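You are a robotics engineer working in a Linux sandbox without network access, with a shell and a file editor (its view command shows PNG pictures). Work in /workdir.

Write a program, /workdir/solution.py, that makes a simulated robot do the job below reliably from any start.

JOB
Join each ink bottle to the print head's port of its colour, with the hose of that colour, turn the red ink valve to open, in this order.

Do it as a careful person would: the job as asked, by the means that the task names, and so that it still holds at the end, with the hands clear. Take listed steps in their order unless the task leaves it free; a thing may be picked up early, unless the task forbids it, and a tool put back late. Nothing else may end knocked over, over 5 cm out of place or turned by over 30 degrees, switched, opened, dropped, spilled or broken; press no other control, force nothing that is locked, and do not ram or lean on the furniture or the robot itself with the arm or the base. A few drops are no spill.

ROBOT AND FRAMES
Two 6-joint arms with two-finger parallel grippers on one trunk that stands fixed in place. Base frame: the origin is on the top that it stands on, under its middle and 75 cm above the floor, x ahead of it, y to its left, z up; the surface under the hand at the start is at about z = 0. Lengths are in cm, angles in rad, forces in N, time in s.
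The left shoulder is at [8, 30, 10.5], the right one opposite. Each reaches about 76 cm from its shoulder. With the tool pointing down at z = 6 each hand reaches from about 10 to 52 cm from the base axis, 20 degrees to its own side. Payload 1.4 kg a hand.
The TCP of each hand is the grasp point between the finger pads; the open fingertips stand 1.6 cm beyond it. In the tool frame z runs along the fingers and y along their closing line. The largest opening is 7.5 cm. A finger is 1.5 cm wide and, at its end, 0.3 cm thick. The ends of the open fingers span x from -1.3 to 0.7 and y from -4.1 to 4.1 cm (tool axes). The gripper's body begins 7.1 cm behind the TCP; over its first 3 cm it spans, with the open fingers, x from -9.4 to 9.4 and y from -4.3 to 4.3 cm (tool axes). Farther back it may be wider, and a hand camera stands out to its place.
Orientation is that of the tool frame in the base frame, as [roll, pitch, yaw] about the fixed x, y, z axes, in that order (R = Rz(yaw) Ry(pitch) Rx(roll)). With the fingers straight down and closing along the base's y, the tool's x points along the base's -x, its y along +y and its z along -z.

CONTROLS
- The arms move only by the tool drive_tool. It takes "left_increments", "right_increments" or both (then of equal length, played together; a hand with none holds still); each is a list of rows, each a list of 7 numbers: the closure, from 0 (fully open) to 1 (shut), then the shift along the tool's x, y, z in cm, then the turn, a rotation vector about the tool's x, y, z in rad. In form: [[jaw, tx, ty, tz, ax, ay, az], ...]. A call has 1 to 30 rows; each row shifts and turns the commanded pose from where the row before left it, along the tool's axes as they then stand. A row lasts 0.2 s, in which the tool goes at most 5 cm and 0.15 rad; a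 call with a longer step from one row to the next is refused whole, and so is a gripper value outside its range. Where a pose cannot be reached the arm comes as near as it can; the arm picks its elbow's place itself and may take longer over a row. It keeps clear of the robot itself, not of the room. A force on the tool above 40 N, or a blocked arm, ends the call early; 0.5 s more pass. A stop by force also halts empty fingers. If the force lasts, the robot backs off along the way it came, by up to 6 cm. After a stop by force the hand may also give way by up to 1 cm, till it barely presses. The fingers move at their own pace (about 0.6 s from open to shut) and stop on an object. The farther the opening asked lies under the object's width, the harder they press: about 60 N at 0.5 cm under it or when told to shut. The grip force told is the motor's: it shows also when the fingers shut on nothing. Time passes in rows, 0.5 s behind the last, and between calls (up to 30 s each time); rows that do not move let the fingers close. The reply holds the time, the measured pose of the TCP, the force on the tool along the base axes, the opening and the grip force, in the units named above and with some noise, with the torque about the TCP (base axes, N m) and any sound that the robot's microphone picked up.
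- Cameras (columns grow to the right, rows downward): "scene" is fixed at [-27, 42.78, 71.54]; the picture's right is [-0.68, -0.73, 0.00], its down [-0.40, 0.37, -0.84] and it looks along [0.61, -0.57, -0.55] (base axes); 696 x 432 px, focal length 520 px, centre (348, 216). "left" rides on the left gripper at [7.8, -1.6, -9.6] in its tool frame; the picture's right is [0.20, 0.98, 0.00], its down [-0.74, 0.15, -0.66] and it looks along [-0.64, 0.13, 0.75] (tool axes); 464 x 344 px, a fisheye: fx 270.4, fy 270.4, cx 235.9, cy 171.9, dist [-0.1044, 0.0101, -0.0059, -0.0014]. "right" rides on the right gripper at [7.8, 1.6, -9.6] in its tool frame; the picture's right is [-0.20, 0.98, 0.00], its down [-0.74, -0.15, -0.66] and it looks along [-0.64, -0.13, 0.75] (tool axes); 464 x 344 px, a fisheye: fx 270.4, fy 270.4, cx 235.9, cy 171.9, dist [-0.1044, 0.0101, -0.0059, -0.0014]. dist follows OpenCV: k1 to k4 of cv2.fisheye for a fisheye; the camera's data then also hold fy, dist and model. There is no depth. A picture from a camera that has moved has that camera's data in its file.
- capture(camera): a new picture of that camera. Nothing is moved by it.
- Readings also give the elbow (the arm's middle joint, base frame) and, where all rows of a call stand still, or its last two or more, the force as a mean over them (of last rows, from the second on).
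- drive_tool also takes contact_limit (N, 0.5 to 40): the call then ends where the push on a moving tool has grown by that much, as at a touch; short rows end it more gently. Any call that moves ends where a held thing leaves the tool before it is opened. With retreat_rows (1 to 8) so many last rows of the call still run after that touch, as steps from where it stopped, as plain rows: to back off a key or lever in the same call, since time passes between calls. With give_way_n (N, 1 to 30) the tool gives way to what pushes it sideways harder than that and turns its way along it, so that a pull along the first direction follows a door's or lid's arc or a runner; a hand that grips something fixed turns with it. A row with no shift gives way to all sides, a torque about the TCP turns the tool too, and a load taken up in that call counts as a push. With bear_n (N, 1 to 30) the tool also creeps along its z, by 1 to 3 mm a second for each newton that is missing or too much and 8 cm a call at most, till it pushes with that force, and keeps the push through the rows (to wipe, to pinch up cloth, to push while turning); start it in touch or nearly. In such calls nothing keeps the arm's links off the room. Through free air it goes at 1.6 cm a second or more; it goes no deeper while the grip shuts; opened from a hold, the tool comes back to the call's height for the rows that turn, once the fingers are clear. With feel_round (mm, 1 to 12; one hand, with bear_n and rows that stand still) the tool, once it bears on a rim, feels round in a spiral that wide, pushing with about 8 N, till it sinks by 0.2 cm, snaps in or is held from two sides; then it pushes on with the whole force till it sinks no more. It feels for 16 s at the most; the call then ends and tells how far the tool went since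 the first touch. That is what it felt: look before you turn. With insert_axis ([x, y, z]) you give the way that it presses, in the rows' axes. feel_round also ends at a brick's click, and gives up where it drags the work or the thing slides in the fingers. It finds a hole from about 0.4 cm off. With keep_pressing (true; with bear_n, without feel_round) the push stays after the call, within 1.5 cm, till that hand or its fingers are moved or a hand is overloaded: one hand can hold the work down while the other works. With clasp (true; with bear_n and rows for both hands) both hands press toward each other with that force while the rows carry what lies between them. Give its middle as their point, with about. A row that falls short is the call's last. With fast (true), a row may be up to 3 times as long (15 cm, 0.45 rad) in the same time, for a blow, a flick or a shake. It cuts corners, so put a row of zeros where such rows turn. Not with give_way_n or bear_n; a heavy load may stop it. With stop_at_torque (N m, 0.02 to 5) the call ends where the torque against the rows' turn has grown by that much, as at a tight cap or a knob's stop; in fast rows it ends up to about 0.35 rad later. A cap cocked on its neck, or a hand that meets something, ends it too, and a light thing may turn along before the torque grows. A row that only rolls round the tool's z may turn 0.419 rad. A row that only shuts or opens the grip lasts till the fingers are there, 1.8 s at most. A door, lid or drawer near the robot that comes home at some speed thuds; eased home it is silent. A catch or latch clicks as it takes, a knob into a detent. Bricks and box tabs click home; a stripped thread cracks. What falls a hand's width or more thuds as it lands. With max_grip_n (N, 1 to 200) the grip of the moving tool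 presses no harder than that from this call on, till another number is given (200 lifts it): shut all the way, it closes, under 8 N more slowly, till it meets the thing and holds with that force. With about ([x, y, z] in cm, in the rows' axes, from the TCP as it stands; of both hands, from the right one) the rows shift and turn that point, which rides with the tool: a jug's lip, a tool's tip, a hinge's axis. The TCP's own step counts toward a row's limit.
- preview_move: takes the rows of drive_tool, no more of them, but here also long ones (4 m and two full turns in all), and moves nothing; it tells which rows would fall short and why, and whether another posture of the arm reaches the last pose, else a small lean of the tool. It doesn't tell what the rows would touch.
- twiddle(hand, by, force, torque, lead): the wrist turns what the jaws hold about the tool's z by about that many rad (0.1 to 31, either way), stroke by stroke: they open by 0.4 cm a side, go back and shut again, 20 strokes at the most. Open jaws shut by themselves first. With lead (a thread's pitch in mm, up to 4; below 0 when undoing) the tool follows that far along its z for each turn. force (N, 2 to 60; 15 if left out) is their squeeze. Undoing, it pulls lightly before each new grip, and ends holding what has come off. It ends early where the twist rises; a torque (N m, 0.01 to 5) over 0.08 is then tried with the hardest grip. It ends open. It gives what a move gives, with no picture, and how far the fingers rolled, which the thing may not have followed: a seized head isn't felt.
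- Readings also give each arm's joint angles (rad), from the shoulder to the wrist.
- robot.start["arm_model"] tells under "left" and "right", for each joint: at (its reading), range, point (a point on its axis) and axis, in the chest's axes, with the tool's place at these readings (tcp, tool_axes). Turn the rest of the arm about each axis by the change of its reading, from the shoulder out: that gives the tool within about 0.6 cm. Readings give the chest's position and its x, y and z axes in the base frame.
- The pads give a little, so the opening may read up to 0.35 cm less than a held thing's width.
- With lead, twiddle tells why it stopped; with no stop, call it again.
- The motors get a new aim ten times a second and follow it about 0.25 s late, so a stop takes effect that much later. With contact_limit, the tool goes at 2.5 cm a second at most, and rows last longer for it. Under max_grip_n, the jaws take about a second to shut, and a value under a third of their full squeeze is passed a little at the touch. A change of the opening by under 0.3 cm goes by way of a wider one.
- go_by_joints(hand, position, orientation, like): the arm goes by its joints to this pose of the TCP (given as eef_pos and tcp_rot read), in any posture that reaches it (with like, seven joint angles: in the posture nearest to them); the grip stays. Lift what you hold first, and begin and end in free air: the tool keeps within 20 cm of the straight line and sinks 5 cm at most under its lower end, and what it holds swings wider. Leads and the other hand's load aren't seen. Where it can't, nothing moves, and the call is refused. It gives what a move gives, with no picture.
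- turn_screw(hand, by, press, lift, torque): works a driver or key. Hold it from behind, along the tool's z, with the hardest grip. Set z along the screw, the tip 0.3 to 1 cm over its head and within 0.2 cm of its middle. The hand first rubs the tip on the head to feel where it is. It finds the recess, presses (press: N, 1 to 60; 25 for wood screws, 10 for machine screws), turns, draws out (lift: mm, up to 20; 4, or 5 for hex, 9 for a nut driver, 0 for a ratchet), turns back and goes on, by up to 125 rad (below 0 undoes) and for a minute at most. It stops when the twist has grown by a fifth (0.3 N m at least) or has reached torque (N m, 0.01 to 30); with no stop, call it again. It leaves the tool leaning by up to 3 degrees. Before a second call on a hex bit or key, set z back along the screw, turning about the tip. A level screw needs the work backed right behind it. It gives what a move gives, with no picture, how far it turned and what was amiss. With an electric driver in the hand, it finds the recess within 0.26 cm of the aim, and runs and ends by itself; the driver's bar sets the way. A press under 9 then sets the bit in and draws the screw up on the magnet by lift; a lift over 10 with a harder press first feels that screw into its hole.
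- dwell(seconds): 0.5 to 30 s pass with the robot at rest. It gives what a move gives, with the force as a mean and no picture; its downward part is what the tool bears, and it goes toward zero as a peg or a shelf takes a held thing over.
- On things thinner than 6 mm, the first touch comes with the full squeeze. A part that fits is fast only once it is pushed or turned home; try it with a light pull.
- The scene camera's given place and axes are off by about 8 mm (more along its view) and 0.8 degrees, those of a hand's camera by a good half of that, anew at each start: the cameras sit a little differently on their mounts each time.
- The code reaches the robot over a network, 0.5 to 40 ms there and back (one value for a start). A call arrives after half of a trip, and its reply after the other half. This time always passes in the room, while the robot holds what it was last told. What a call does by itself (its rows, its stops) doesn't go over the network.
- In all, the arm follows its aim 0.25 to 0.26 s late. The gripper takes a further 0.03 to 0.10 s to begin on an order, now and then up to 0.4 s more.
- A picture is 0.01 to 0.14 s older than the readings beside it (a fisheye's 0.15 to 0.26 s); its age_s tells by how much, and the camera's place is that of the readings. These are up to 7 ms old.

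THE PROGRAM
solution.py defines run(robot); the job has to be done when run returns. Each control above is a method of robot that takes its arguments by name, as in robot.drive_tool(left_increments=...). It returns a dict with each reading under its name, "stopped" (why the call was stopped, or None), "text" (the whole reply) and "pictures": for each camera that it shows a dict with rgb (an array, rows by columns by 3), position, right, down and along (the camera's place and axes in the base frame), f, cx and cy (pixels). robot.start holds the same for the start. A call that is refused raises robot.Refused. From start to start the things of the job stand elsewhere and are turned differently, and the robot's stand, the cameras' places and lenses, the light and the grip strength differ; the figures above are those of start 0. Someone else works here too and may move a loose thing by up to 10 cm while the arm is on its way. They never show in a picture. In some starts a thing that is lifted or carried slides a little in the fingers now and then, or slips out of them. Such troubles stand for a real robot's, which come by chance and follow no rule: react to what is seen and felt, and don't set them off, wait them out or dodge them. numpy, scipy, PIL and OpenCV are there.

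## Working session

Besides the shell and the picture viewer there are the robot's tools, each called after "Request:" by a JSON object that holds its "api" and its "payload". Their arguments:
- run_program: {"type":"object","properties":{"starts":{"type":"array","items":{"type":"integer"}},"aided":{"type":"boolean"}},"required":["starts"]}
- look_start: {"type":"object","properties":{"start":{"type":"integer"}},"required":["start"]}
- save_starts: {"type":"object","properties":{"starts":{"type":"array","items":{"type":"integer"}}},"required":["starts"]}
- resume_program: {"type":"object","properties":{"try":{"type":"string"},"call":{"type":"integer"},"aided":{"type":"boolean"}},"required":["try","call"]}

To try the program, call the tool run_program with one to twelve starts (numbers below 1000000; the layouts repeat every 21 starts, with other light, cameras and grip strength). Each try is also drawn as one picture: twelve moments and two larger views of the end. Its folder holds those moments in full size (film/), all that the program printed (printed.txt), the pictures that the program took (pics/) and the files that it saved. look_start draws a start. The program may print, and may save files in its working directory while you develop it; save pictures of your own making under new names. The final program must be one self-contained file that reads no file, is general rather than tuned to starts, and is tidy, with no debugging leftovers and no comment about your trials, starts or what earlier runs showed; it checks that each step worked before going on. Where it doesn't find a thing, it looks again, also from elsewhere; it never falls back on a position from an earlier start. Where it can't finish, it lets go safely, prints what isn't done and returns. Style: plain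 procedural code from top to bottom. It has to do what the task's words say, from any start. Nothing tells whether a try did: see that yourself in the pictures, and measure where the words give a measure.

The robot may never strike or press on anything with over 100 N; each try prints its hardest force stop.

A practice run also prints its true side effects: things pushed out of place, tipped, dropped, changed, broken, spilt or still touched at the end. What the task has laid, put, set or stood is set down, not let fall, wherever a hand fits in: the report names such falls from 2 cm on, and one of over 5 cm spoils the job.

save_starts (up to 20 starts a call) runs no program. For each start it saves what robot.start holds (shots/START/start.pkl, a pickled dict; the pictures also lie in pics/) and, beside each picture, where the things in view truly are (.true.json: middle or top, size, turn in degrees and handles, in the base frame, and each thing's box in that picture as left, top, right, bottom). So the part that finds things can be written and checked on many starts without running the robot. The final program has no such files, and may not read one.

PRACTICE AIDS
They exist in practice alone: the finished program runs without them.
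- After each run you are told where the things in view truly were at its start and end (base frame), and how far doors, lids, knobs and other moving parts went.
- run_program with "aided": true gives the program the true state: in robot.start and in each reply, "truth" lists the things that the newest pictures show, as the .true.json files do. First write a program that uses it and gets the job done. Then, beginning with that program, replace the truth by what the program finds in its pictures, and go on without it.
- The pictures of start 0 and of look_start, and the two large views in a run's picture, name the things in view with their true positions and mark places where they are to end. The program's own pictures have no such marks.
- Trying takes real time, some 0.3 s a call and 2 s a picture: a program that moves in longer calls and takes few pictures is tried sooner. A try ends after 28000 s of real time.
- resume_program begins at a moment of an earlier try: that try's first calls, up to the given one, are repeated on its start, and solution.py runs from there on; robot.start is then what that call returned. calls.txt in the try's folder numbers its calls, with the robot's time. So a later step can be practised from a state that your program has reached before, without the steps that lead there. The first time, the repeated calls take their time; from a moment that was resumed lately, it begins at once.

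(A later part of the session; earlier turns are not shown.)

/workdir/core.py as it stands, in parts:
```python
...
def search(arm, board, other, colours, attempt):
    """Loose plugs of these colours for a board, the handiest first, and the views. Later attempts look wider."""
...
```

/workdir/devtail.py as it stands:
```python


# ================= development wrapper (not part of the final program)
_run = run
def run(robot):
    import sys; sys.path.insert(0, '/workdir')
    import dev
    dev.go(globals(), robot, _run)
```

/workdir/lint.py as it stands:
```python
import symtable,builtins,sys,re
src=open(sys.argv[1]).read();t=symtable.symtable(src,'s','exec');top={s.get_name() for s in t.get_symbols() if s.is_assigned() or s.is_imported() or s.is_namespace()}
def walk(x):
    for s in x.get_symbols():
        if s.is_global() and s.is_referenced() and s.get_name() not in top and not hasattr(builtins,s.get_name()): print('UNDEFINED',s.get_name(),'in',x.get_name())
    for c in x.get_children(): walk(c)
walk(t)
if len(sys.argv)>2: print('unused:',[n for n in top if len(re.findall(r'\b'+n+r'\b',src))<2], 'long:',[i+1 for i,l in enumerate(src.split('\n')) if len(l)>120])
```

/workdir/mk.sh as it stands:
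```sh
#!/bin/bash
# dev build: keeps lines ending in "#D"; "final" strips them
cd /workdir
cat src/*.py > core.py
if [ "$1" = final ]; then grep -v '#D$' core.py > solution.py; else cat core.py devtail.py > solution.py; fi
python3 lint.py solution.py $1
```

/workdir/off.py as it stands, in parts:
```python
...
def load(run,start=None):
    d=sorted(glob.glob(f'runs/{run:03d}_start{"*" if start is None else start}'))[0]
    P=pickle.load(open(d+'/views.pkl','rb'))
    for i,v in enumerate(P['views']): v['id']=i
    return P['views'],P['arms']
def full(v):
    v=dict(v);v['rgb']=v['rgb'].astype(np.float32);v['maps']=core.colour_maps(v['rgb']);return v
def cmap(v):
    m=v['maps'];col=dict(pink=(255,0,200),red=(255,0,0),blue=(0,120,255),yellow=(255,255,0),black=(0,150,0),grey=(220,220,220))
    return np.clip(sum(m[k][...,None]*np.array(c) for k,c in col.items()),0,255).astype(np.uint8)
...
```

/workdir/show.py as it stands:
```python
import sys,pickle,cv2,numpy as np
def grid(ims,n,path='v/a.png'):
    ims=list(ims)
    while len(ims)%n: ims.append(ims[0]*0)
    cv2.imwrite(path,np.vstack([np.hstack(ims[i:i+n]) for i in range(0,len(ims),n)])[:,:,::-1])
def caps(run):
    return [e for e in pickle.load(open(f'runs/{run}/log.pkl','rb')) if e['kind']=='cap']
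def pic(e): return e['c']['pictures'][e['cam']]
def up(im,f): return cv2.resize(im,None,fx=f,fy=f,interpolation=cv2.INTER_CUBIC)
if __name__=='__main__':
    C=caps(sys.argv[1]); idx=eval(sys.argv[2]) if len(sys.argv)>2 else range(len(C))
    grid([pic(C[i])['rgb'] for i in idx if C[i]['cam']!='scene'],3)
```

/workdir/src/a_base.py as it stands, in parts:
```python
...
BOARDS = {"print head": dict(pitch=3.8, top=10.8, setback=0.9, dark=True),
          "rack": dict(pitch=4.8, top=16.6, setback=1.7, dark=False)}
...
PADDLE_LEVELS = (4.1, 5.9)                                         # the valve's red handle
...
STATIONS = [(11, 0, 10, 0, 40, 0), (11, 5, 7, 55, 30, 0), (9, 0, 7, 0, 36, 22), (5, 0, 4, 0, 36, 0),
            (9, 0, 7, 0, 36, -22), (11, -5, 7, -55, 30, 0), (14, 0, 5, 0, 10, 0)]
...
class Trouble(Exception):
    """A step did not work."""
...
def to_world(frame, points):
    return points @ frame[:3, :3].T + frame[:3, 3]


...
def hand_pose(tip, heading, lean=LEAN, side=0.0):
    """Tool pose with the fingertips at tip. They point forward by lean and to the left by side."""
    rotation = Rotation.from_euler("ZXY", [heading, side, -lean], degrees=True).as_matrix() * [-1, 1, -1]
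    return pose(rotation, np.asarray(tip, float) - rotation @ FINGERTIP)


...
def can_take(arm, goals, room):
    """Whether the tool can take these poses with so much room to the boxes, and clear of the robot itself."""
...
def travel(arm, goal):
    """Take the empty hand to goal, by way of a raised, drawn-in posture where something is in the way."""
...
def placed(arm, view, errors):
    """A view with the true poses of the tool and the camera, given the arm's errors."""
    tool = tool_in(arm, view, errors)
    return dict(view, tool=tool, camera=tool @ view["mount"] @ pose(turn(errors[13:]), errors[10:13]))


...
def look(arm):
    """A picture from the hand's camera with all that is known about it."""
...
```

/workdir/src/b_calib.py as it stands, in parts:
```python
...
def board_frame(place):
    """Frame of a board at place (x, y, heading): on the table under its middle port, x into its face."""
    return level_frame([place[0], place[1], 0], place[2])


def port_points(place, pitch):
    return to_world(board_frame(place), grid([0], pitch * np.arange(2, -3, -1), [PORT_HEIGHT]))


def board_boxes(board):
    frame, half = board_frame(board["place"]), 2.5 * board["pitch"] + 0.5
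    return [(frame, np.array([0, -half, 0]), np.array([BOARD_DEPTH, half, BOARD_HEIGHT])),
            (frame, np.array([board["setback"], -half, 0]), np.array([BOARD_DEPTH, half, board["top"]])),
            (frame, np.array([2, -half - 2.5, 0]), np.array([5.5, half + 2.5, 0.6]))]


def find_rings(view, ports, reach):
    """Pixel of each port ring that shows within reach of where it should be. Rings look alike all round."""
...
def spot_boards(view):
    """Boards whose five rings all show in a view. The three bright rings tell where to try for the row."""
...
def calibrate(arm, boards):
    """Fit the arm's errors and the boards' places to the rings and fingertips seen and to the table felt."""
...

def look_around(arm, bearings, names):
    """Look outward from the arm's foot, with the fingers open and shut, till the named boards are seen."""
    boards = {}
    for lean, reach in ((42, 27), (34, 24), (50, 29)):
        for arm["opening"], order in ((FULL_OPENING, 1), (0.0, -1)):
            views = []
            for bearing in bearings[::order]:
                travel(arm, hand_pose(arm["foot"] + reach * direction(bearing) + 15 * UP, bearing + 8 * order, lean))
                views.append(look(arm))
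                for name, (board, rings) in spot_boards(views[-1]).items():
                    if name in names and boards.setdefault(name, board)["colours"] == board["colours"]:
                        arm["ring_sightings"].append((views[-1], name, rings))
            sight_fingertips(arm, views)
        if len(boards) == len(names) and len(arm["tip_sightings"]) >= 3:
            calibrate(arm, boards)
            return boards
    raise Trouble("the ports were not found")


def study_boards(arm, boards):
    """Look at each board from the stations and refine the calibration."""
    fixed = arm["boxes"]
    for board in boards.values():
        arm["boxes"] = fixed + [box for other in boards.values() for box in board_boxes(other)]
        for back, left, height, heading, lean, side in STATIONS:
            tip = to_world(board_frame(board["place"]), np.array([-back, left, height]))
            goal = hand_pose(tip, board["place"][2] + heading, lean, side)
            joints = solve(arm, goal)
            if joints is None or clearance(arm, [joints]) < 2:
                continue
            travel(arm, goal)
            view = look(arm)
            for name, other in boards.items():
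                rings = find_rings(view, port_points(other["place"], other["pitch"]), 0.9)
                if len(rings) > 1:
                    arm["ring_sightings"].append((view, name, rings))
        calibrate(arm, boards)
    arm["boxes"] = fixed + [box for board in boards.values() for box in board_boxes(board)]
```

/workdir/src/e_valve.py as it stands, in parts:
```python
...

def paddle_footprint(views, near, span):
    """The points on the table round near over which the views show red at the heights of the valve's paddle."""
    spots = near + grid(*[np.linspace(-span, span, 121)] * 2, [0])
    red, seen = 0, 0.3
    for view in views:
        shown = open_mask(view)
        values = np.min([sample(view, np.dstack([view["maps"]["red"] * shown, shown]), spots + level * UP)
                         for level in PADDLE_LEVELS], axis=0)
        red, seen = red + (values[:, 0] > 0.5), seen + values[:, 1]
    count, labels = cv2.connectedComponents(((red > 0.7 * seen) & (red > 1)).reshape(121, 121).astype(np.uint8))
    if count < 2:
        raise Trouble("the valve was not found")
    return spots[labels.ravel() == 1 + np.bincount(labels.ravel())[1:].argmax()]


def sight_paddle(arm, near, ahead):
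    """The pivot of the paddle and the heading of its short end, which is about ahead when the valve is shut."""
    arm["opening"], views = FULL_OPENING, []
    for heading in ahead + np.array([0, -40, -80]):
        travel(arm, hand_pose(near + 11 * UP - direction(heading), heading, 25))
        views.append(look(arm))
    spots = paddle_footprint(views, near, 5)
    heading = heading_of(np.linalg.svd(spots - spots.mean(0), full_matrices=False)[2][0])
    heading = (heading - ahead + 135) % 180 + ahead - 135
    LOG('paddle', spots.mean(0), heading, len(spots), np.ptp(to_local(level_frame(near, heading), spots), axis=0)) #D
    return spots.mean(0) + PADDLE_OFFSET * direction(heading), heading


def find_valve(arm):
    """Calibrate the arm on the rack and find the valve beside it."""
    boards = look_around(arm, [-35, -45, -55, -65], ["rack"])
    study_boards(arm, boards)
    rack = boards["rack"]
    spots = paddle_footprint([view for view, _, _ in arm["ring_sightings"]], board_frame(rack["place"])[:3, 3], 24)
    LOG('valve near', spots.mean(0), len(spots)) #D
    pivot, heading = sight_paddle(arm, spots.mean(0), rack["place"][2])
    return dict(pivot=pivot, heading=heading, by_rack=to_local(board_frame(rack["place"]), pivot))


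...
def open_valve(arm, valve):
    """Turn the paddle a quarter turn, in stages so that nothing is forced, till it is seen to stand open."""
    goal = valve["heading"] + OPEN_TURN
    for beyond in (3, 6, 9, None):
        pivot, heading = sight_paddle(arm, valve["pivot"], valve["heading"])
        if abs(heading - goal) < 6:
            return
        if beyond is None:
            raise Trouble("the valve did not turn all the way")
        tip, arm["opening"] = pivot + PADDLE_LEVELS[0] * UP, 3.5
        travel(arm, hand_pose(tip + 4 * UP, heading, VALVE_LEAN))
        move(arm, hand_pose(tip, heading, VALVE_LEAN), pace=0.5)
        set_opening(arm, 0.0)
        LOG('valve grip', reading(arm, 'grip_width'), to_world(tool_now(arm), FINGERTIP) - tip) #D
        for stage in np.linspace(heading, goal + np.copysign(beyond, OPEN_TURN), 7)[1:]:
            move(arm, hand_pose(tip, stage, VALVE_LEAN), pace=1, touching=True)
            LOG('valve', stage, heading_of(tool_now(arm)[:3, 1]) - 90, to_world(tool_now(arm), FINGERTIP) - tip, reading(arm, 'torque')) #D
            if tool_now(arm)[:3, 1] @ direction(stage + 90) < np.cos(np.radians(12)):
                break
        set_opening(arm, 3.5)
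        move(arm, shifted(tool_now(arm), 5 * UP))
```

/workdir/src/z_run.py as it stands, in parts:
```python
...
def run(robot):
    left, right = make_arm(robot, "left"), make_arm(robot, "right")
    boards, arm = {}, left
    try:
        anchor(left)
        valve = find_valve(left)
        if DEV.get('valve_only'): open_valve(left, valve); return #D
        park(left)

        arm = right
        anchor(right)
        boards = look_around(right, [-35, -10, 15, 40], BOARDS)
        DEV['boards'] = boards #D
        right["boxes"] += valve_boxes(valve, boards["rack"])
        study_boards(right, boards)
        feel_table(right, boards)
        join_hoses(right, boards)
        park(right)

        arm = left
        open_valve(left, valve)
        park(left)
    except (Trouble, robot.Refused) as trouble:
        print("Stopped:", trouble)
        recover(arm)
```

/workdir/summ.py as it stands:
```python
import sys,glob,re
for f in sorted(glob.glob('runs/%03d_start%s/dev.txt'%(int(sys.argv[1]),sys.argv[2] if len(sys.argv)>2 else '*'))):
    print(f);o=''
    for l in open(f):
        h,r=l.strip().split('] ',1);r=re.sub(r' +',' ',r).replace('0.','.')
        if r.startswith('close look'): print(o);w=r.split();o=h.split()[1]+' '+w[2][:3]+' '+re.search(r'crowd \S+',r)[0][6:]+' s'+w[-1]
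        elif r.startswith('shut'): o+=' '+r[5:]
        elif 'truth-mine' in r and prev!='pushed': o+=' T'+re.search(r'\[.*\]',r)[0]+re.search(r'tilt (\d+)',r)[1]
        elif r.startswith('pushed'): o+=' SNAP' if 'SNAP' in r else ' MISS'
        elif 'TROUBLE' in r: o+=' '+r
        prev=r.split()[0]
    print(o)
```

Request:
{"api": "run_program", "payload": {"starts": [2,5], "aided": true}}

```text
start 2: the program ran to its end; ended at 38 s after 30 calls; force stops 0; side effects: none; picture: runs/018_start2/film.png
truly, at the start (base frame, cm): yellow ink hose middle [22.8, -32.9, 0.4]; yellow hose plug middle [19.8, -5.4, 0.6], turned -177.0 degrees; yellow hose plug middle [27.6, -60.1, 0.6], turned 9.0 degrees; grey ink hose middle [26.1, -13.5, 0.3]; grey hose plug middle [30.3, 13.8, 0.6], turned 174.0 degrees; grey hose plug middle [22.1, -40.9, 0.6], turned -6.0 degrees; blue ink hose middle [17.4, -16.3, 0.3]; blue hose plug middle [19.4, 11.3, 0.6], turned 175.0 degrees; blue hose plug middle [15.6, -43.9, 0.6], turned -3.0 degrees; black ink hose middle [29.9, -21.2, 0.4]; black hose plug middle [27.2, 6.2, 0.7], turned -7.0 degrees; black hose plug middle [31.1, -48.8, 0.6], turned -177.0 degrees; pink ink hose middle [28.9, -17.0, 0.4]; pink hose plug middle [23.8, 10.1, 0.6], turned -179.0 degrees; pink hose plug middle [35.5, -43.9, 0.6], turned 13.0 degrees; red ink valve middle [42.7, 10.5, 4.6], turned to 0.0 degrees (shut 0.0, open 90.0)
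truly, at the end (base frame, cm): yellow ink hose middle [22.8, -32.9, 0.4]; yellow hose plug middle [19.8, -5.4, 0.6], turned -177.0 degrees; yellow hose plug middle [27.6, -60.1, 0.6], turned 9.0 degrees; grey ink hose middle [26.1, -13.5, 0.3]; grey hose plug middle [30.3, 13.8, 0.6], turned 174.0 degrees; grey hose plug middle [22.1, -40.9, 0.6], turned -6.0 degrees; blue ink hose middle [17.4, -16.3, 0.3]; blue hose plug middle [15.6, -43.9, 0.6], turned -3.0 degrees; black ink hose middle [29.9, -21.2, 0.4]; black hose plug middle [27.2, 6.2, 0.7], turned -7.0 degrees; black hose plug middle [31.1, -48.8, 0.6], turned -177.0 degrees; pink ink hose middle [28.9, -17.0, 0.4]; pink hose plug middle [23.8, 10.1, 0.6], turned -179.0 degrees; pink hose plug middle [35.5, -43.9, 0.6], turned 13.0 degrees; red ink valve middle [42.7, 10.5, 4.6], turned to 0.0 degrees (shut 0.0, open 90.0); long divider middle [32.0, 23.7, 2.8], turned 0.0 degrees
truly, parts that move: red ink valve turns from 0 (shut) to 90 (open) degrees: 0 at the start, 0 to 0 on the way, 0 at the end
Stopped: the valve was not found

start 5: the program ran to its end; ended at 37 s after 29 calls; force stops 0; side effects: none; picture: runs/018_start5/film.png
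truly, at the start (base frame, cm): yellow ink hose middle [23.0, -29.9, 0.3]; yellow hose plug middle [20.5, -2.3, 0.6], turned -175.0 degrees; yellow hose plug middle [25.8, -57.4, 0.6], turned 6.0 degrees; grey ink hose middle [16.0, -12.6, 0.3]; grey hose plug middle [15.1, 15.1, 0.6], turned -178.0 degrees; grey hose plug middle [17.2, -40.2, 0.6], turned 3.0 degrees; blue ink hose middle [23.2, -15.9, 0.3]; blue hose plug middle [20.8, 11.7, 0.6], turned -175.0 degrees; blue hose plug middle [25.8, -43.4, 0.6], turned 6.0 degrees; black ink hose middle [37.7, -29.4, 0.3]; black hose plug middle [40.3, -2.0, 0.6], turned -7.0 degrees; black hose plug middle [31.9, -56.3, 0.6], turned 165.0 degrees; pink ink hose middle [34.5, -18.8, 0.4]; pink hose plug middle [29.8, 8.3, 0.6], turned 4.0 degrees; pink hose plug middle [43.0, -45.0, 0.7], turned -157.0 degrees; red ink valve middle [42.7, 10.5, 4.6], turned to 0.0 degrees (shut 0.0, open 90.0)
truly, at the end (base frame, cm): yellow ink hose middle [23.0, -29.9, 0.3]; yellow hose plug middle [20.5, -2.3, 0.6], turned -175.0 degrees; yellow hose plug middle [25.8, -57.4, 0.6], turned 6.0 degrees; grey ink hose middle [16.0, -12.6, 0.3]; grey hose plug middle [15.1, 15.1, 0.6], turned -178.0 degrees; grey hose plug middle [17.2, -40.2, 0.6], turned 3.0 degrees; blue ink hose middle [23.2, -15.9, 0.3]; blue hose plug middle [20.8, 11.7, 0.6], turned -175.0 degrees; blue hose plug middle [25.8, -43.4, 0.6], turned 6.0 degrees; black ink hose middle [37.7, -29.4, 0.3]; black hose plug middle [40.3, -2.0, 0.6], turned -7.0 degrees; black hose plug middle [31.9, -56.3, 0.6], turned 165.0 degrees; pink ink hose middle [34.5, -18.8, 0.4]; pink hose plug middle [29.8, 8.3, 0.6], turned 4.0 degrees; pink hose plug middle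 [43.0, -45.0, 0.7], turned -157.0 degrees; red ink valve middle [42.7, 10.5, 4.6], turned to 0.0 degrees (shut 0.0, open 90.0)
truly, parts that move: red ink valve turns from 0 (shut) to 90 (open) degrees: 0 at the start, 0 to 0 on the way, 0 at the end
Stopped: the valve was not found
```

```bash
cd /workdir && cat runs/018*/dev.txt; cat > t1.py <<'E'
from off import *
V,A=load(18,2);print(len(V))
ims=[]
for i in (0,3,6,8,9,10,12,13):
    v=full(V[i]);ims+=[up(V[i]['rgb'][::-1,::-1],.8),up(cmap(v)[::-1,::-1],.8)]
G(ims,4)
E
python3 t1.py
```

```text
[c17 v7 18s] cal left [ 0.38  0.45  5.21  0.   -2.63  0.1   0.14  0.41] [-0.12  0.05 -0.1   0.09] [43.31 -8.53 -0.28] rms 0.08 max 0.20 n 2 []
[c27 v12 34s] cal left [ 0.78  0.29  5.58 -0.94 -2.89  0.17  0.32  0.15] [-0.04  0.02 -0.21 -0.04] [42.4  -8.63 -0.16] rms 0.27 max 0.68 n 7 []
[c27 v12 34s] PRINT Stopped: the valve was not found
[c30 v12 38s] real 27 cpu 3
[c17 v7 18s] cal left [-0.08 -0.05  0.25  1.62 -1.95  0.1  -0.03 -0.07] [ 0.02  0.5  -0.15  0.58] [44.7  -8.28 -0.98] rms 0.17 max 0.52 n 7 []
[c27 v12 34s] cal left [ 0.58 -0.13 -0.18  1.85 -1.69  0.13 -0.01 -0.09] [ 0.03  0.35 -0.23  0.49] [45.23 -7.97  0.1 ] rms 0.25 max 0.86 n 11 []
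[c27 v12 34s] PRINT Stopped: the valve was not found
[c29 v12 36s] real 27 cpu 3
13Traceback (most recent call last):
  File "/workdir/t1.py", line 5, in <module>
    v=full(V[i]);ims+=[up(V[i]['rgb'][::-1,::-1],.8),up(cmap(v)[::-1,::-1],.8)]
           ~^^^
IndexError: list index out of range
```

View /workdir/v/a.png

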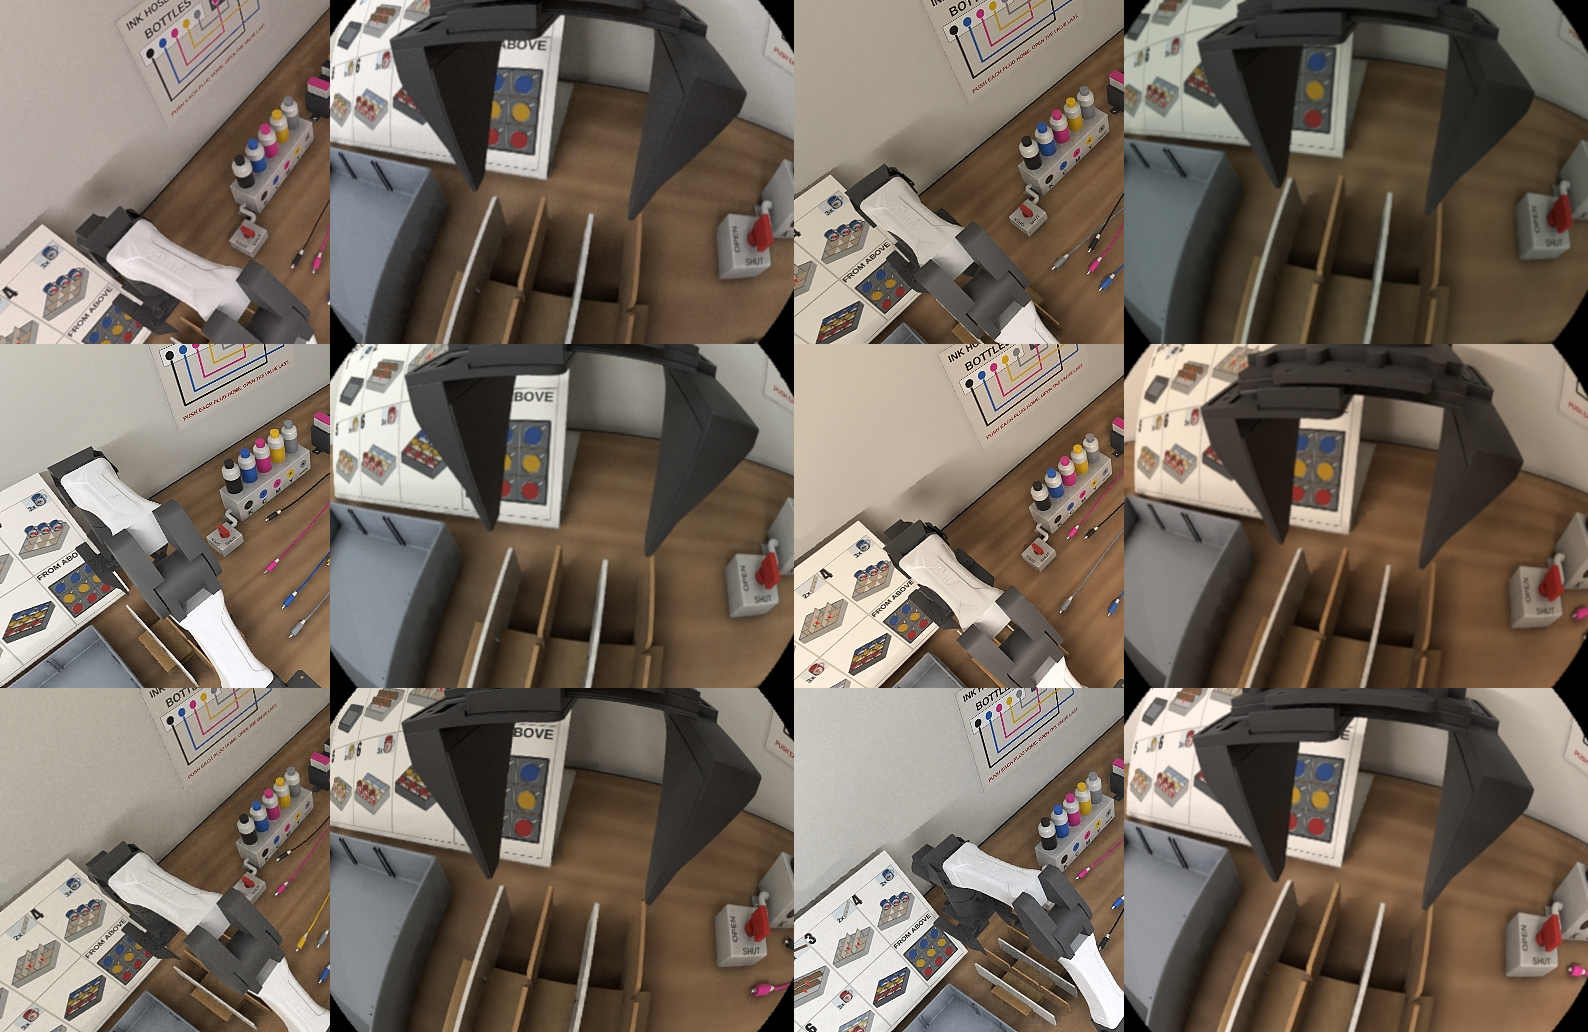

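```bash
cd /workdir && sed -i 's/(0,3,6,8,9,10,12,13)/(0,2,4,6,8,9,10,12)/' t1.py && python3 t1.py
```

```text
13
```

View /workdir/v/a.png

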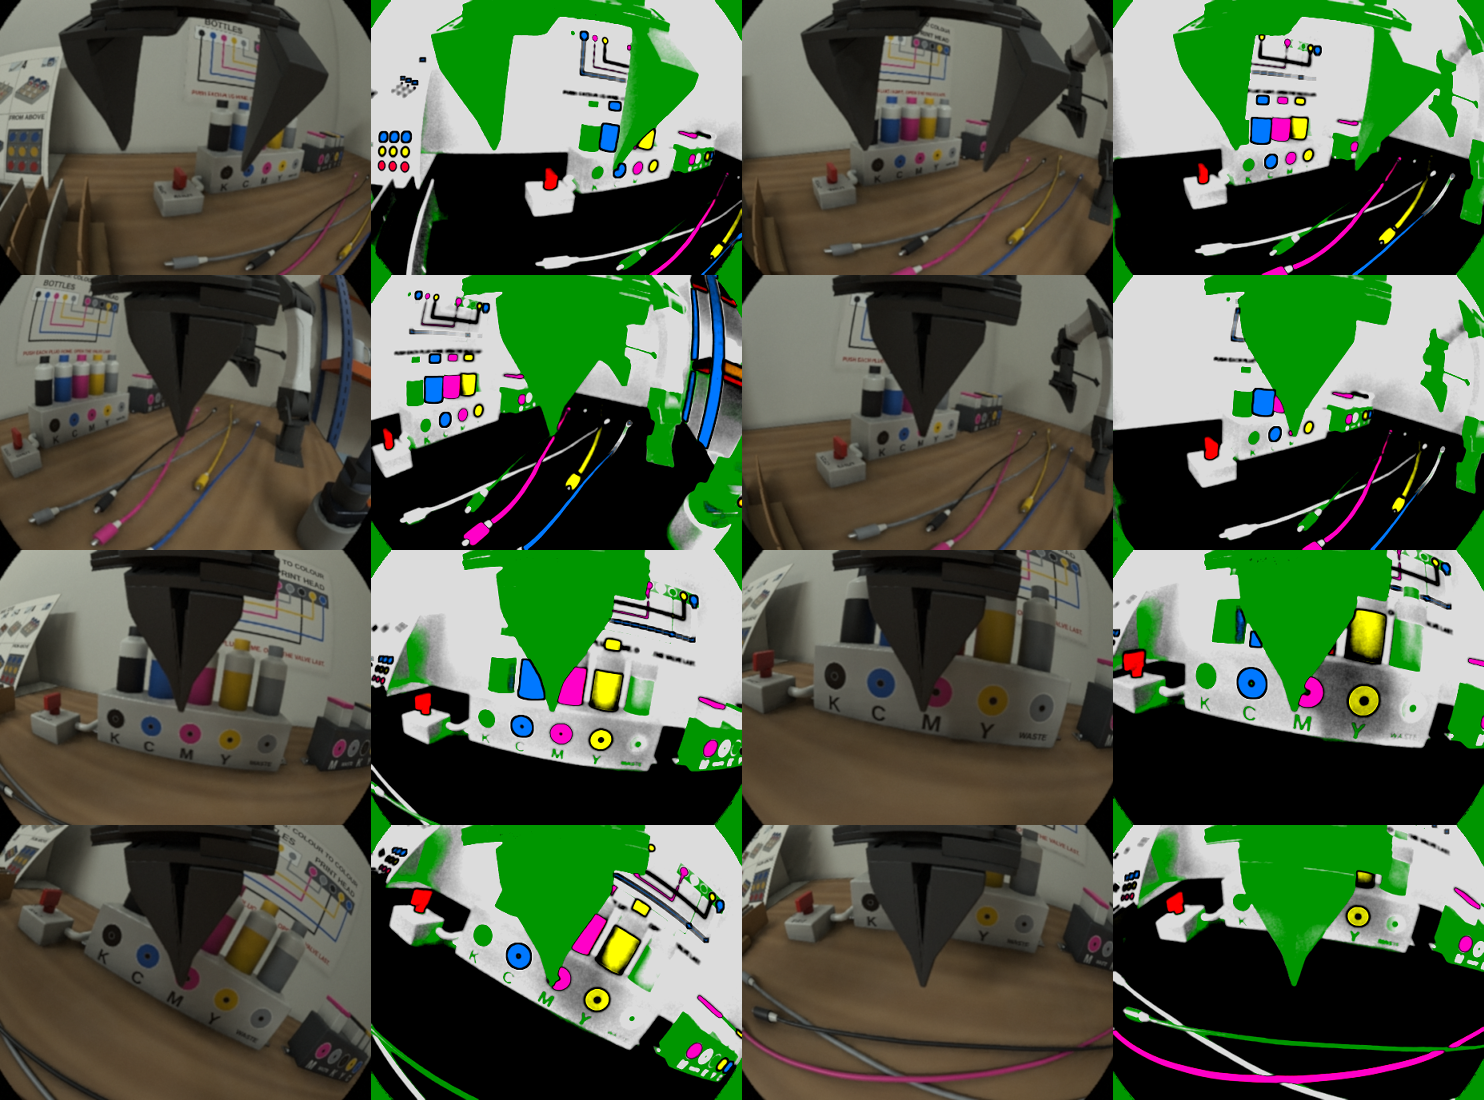

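```bash
cd /workdir && python3 - <<'E'
s=open('src/e_valve.py').read()
s=s.replace('''def paddle_footprint(views, near, span):
    """The points on the table round near over which the views show red at the heights of the valve's paddle."""''','''def paddle_footprint(views, near, span, levels):
    """The points on the table round near over which the views show red at all these heights."""''').replace("for level in PADDLE_LEVELS]","for level in levels]")
s=s.replace("paddle_footprint(views, near, 5)","paddle_footprint(views, near, 5, PADDLE_LEVELS)")
s=s.replace('''    spots = paddle_footprint([view for view, _, _ in arm["ring_sightings"]], board_frame(rack["place"])[:3, 3], 24)
''','''    views = [placed(arm, view, arm["errors"]) for view, _, _ in arm["ring_sightings"]]
    spots = paddle_footprint(views, board_frame(rack["place"])[:3, 3], 26, [np.mean(PADDLE_LEVELS)])
''').replace('''look_around(arm, [-35, -45, -55, -65], ["rack"])''','''look_around(arm, [-35, -45, -55, -65], 50, ["rack"])''')
open('src/e_valve.py','w').write(s)
s=open('src/z_run.py').read()
s=s.replace("[-35, -10, 15, 40], BOARDS","[-35, -10, 15, 40], 42, BOARDS")
open('src/z_run.py','w').write(s)
s=open('src/b_calib.py').read()
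s=s.replace("def look_around(arm, bearings, names):","def look_around(arm, bearings, first_lean, names):").replace("((42, 27), (34, 24), (50, 29))","((first_lean, 27), (first_lean - 8, 24), (first_lean + 7, 29))")
s=s[:s.index("def study_boards")]+'''def study_boards(arm, boards):
    """Look at each board from the stations and refine the calibration."""
    fixed = arm["boxes"]
    for board in boards.values():
        for _ in range(3):
            arm["boxes"], sightings = fixed + [box for other in boards.values() for box in board_boxes(other)], 0
            for back, left, height, heading, lean, side in STATIONS:
                tip = to_world(board_frame(board["place"]), np.array([-back, left, height]))
                goal = hand_pose(tip, board["place"][2] + heading, lean, side)
                if not can_take(arm, [goal], 2):
                    continue
                travel(arm, goal)
                view = look(arm)
                spotted = {name: rings for name, (_, rings) in spot_boards(view).items()}
                for name, other in boards.items():
                    rings = find_rings(view, port_points(other["place"], other["pitch"]), 0.9) or spotted.get(name, {})
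                    if len(rings) > 1:
                        arm["ring_sightings"].append((view, name, rings))
                        sightings += other is board
            calibrate(arm, boards)
            if sightings >= 4:
                break
        else:
            raise Trouble(f"the ports of the {board['name']} could not be made out")
    arm["boxes"] = fixed + [box for board in boards.values() for box in board_boxes(board)]

'''
open('src/b_calib.py','w').write(s)
E
./mk.sh; cat > t1.py <<'E'
from off import *
for s in 2,5:
    V,A=load(18,s);arm=A['left']
    sp=paddle_footprint([placed(arm,full(v),arm['errors']) for v in V[5:]],np.array([44,-8,0]),26,[5]);print(sp.mean(0),len(sp))
E
python3 t1.py
```

```text
[40.19 10.34  0.  ] 25
[42.69 11.01  0.  ] 29
```

Request:
{"api": "run_program", "payload": {"starts": [2,5], "aided": true}}

```text
start 2: the program ran to its end; ended at 89 s after 61 calls; force stops 0; side effects: none; picture: runs/019_start2/film.png
truly, at the start (base frame, cm): yellow ink hose middle [22.8, -32.9, 0.4]; yellow hose plug middle [19.8, -5.4, 0.6], turned -177.0 degrees; yellow hose plug middle [27.6, -60.1, 0.6], turned 9.0 degrees; grey ink hose middle [26.1, -13.5, 0.3]; grey hose plug middle [30.3, 13.8, 0.6], turned 174.0 degrees; grey hose plug middle [22.1, -40.9, 0.6], turned -6.0 degrees; blue ink hose middle [17.4, -16.3, 0.3]; blue hose plug middle [19.4, 11.3, 0.6], turned 175.0 degrees; blue hose plug middle [15.6, -43.9, 0.6], turned -3.0 degrees; black ink hose middle [29.9, -21.2, 0.4]; black hose plug middle [27.2, 6.2, 0.7], turned -7.0 degrees; black hose plug middle [31.1, -48.8, 0.6], turned -177.0 degrees; pink ink hose middle [28.9, -17.0, 0.4]; pink hose plug middle [23.8, 10.1,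 0.6], turned -179.0 degrees; pink hose plug middle [35.5, -43.9, 0.6], turned 13.0 degrees; red ink valve middle [42.7, 10.5, 4.6], turned to 0.0 degrees (shut 0.0, open 90.0)
truly, at the end (base frame, cm): yellow ink hose middle [22.8, -32.9, 0.4]; yellow hose plug middle [19.8, -5.4, 0.6], turned -177.0 degrees; yellow hose plug middle [27.6, -60.1, 0.6], turned 9.0 degrees; grey ink hose middle [26.1, -13.5, 0.3]; grey hose plug middle [30.3, 13.8, 0.6], turned 174.0 degrees; grey hose plug middle [22.1, -40.9, 0.6], turned -6.0 degrees; blue ink hose middle [17.4, -16.3, 0.3]; blue hose plug middle [19.4, 11.3, 0.6], turned 175.0 degrees; blue hose plug middle [15.6, -43.9, 0.6], turned -3.0 degrees; black ink hose middle [29.9, -21.2, 0.4]; black hose plug middle [27.2, 6.2, 0.7], turned -7.0 degrees; black hose plug middle [31.1, -48.8, 0.6], turned -177.0 degrees; pink ink hose middle [28.9, -17.0, 0.4]; pink hose plug middle [23.8, 10.1, 0.6], turned -179.0 degrees; pink hose plug middle [35.5, -43.9, 0.6], turned 13.0 degrees; red ink valve middle [43.0, 10.8, 4.6], turned to 87.1 degrees (shut 0.0, open 90.0)
truly, parts that move: red ink valve turns from 0 (shut) to 90 (open) degrees: 0 at the start, 0 to 87.1 on the way, 87.1 at the end

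start 5: the program ran to its end; ended at 90 s after 61 calls; force stops 0; side effects: none; picture: runs/019_start5/film.png
truly, at the start (base frame, cm): yellow ink hose middle [23.0, -29.9, 0.3]; yellow hose plug middle [20.5, -2.3, 0.6], turned -175.0 degrees; yellow hose plug middle [25.8, -57.4, 0.6], turned 6.0 degrees; grey ink hose middle [16.0, -12.6, 0.3]; grey hose plug middle [15.1, 15.1, 0.6], turned -178.0 degrees; grey hose plug middle [17.2, -40.2, 0.6], turned 3.0 degrees; blue ink hose middle [23.2, -15.9, 0.3]; blue hose plug middle [20.8, 11.7, 0.6], turned -175.0 degrees; blue hose plug middle [25.8, -43.4, 0.6], turned 6.0 degrees; black ink hose middle [37.7, -29.4, 0.3]; black hose plug middle [40.3, -2.0, 0.6], turned -7.0 degrees; black hose plug middle [31.9, -56.3, 0.6], turned 165.0 degrees; pink ink hose middle [34.5, -18.8, 0.4]; pink hose plug middle [29.8, 8.3, 0.6], turned 4.0 degrees; pink hose plug middle [43.0, -45.0, 0.7], turned -157.0 degrees; red ink valve middle [42.7, 10.5, 4.6], turned to 0.0 degrees (shut 0.0, open 90.0)
truly, at the end (base frame, cm): yellow ink hose middle [23.0, -29.9, 0.3]; yellow hose plug middle [20.5, -2.3, 0.6], turned -175.0 degrees; yellow hose plug middle [25.8, -57.4, 0.6], turned 6.0 degrees; grey ink hose middle [16.0, -12.6, 0.3]; grey hose plug middle [15.1, 15.1, 0.6], turned -178.0 degrees; grey hose plug middle [17.2, -40.2, 0.6], turned 3.0 degrees; blue ink hose middle [23.2, -15.9, 0.3]; blue hose plug middle [20.8, 11.7, 0.6], turned -175.0 degrees; blue hose plug middle [25.8, -43.4, 0.6], turned 6.0 degrees; black ink hose middle [37.7, -29.4, 0.3]; black hose plug middle [40.3, -2.0, 0.6], turned -7.0 degrees; black hose plug middle [31.9, -56.3, 0.6], turned 165.0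 degrees; pink ink hose middle [34.5, -18.8, 0.4]; pink hose plug middle [29.8, 8.3, 0.6], turned 4.0 degrees; pink hose plug middle [43.0, -45.0, 0.7], turned -157.0 degrees; red ink valve middle [43.0, 10.8, 4.6], turned to 90.0 degrees (shut 0.0, open 90.0)
truly, parts that move: red ink valve turns from 0 (shut) to 90 (open) degrees: 0 at the start, 0 to 90 on the way, 90 at the end
```

```bash
cd /workdir && cat runs/019*/dev.txt
```

```text
[c17 v7 19s] cal left [ 0.28  0.39  5.69 -1.15 -2.71  0.13  0.09  0.15] [-0.05  0.1  -0.15  0.08] [42.25 -8.78 -0.75] rms 0.12 max 0.29 n 4 []
[c32 v12 37s] cal left [ 0.65  0.46  5.4  -1.   -2.71  0.17  0.46  0.03] [-0.01  0.06 -0.26 -0.01] [42.38 -8.66 -0.18] rms 0.28 max 0.80 n 9 []
[c32 v12 37s] valve near [39.98 10.27  0.  ] 22
[c38 v15 46s] paddle [40.11 10.42  0.  ] 3.9918476625540222 285 [2.86 0.78 0.  ]
[c44 v18 57s] paddle [40.1  10.43  0.  ] 3.4468038999387147 266 [2.85 0.73 0.  ]
[c47 v18 65s] valve grip 1.02 [0.04 0.09 0.06]
[c48 v18 66s] valve -11.962355472958734 -12.008543480375394 [-0.01 -0.06  0.13] [0.23 0.21 0.07]
[c49 v18 68s] valve -27.371514845856183 -27.094105876959283 [-0.03 -0.09  0.16] [0.3  0.53 0.1 ]
[c50 v18 70s] valve -42.78067421875363 -42.335248142615605 [ 0.   -0.01  0.09] [-0.27 -0.36  0.06]
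[c51 v18 71s] valve -58.18983359165108 -57.28944943347037 [-0.04 -0.14  0.07] [-0.19  0.07  0.06]
[c52 v18 73s] valve -73.59899296454853 -72.680167679708 [-0.06 -0.21  0.1 ] [-0.12  0.28  0.06]
[c53 v18 75s] valve -89.00815233744598 -87.80828494092165 [-0.09 -0.25  0.06] [-0.04  0.53  0.04]
[c61 v21 88s] paddle [40.5  10.74  0.  ] -89.27223378053911 375 [2.76 1.16 0.  ]
[c61 v21 88s] real 62 cpu 6
[c17 v7 20s] cal left [-0.13 -0.05  0.31  1.86 -1.71  0.07 -0.05 -0.08] [ 0.02  0.46 -0.21  0.71] [45.07 -8.03 -0.35] rms 0.10 max 0.27 n 7 []
[c32 v12 37s] cal left [ 0.57  0.01 -0.4   1.94 -1.66  0.14 -0.01 -0.2 ] [ 0.05  0.38 -0.24  0.57] [45.32 -7.97  0.18] rms 0.24 max 0.85 n 11 []
[c32 v12 37s] valve near [42.68 10.98  0.  ] 23
[c38 v15 47s] paddle [42.9  11.13  0.  ] 2.791441464765711 316 [2.85 0.81 0.  ]
[c44 v18 57s] paddle [42.88 11.13  0.  ] 2.2283784936472557 307 [2.93 0.75 0.  ]
[c47 v18 65s] valve grip 0.99 [ 0.01 -0.   -0.1 ]
[c48 v18 67s] valve -13.177777677833001 -13.215864099206001 [ 0.06 -0.04 -0.02] [0.17 0.01 0.04]
[c49 v18 69s] valve -28.583933849313258 -28.473027607954243 [ 0.05 -0.11 -0.03] [0.2  0.22 0.04]
[c50 v18 70s] valve -43.99009002079352 -43.65325361240986 [ 0.09 -0.08 -0.02] [-0.28 -0.36  0.09]
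[c51 v18 72s] valve -59.39624619227377 -59.18672982707403 [ 0.04 -0.14 -0.06] [ 0.02 -0.04  0.03]
[c52 v18 74s] valve -74.80240236375403 -74.77314349556633 [ 0.06 -0.13  0.01] [-0.2  -0.14  0.02]
[c53 v18 76s] valve -90.20855853523429 -89.98387243599954 [-0.02 -0.11 -0.06] [-0.15 -0.05  0.04]
[c61 v21 89s] paddle [43.26 11.46  0.  ] -91.26894389388897 353 [2.93 1.03 0.  ]
[c61 v21 89s] real 62 cpu 7
```

```bash
cd /workdir && python3 - <<'E'
s=open('src/e_valve.py').read()
s=s.replace('''    pivot, heading = sight_paddle(arm, spots.mean(0), rack["place"][2])
    return dict(pivot=pivot, heading=heading,''','''    pivot, _ = sight_paddle(arm, spots.mean(0), rack["place"][2])
    return dict(pivot=pivot, heading=rack["place"][2],''').replace("(3, 6, 9, None)","(2, 4, 6, None)")
open('src/e_valve.py','w').write(s)
open('summ.py','w').write('''import sys,glob,re
for f in sorted(glob.glob('runs/%03d_start%s/dev.txt'%(int(sys.argv[1]),sys.argv[2] if len(sys.argv)>2 else '*'))):
    print(f);o='';prev='';T='';held=''
    for l in open(f):
        if '] ' not in l: continue
        h,r=l.strip().split('] ',1);r=re.sub(r'(?<![0-9])0\\.','.',re.sub(r' +',' ',r))
        if r.startswith('close look'):
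            if o: print(o)
            w=r.split();o=h.split()[1]+' '+w[2][:3]+' '+re.search(r'crowd \\S+',r)[0][6:]+('' if w[-1]=='0' else ' s'+w[-1])+(' UNFIT' if 'False' in r else '')
        elif r.startswith('shut'): o+=' '+r[5:]
        elif r.startswith('held'): held=r.split()[2];o+=' L'+held
        elif 'truth-mine' in r and prev=='run-up': o+=' T'+re.search(r'\\[.*\\]',r)[0]+re.search(r'tilt (\\d+)',r)[1]
        elif r.startswith('pushed') and prev!='pushed': o+=' SNAP' if 'SNAP' in r else ' MISS'
        elif r.startswith(('PRINT','put down','reply','real','check')): o+=' | '+(h if r[:4]=='real' else '')+r[:130]
        prev=r.split()[0]
    print(o)
''')
E
echo "dict()" > opts.txt; ./mk.sh
```

```text
(no output)
```

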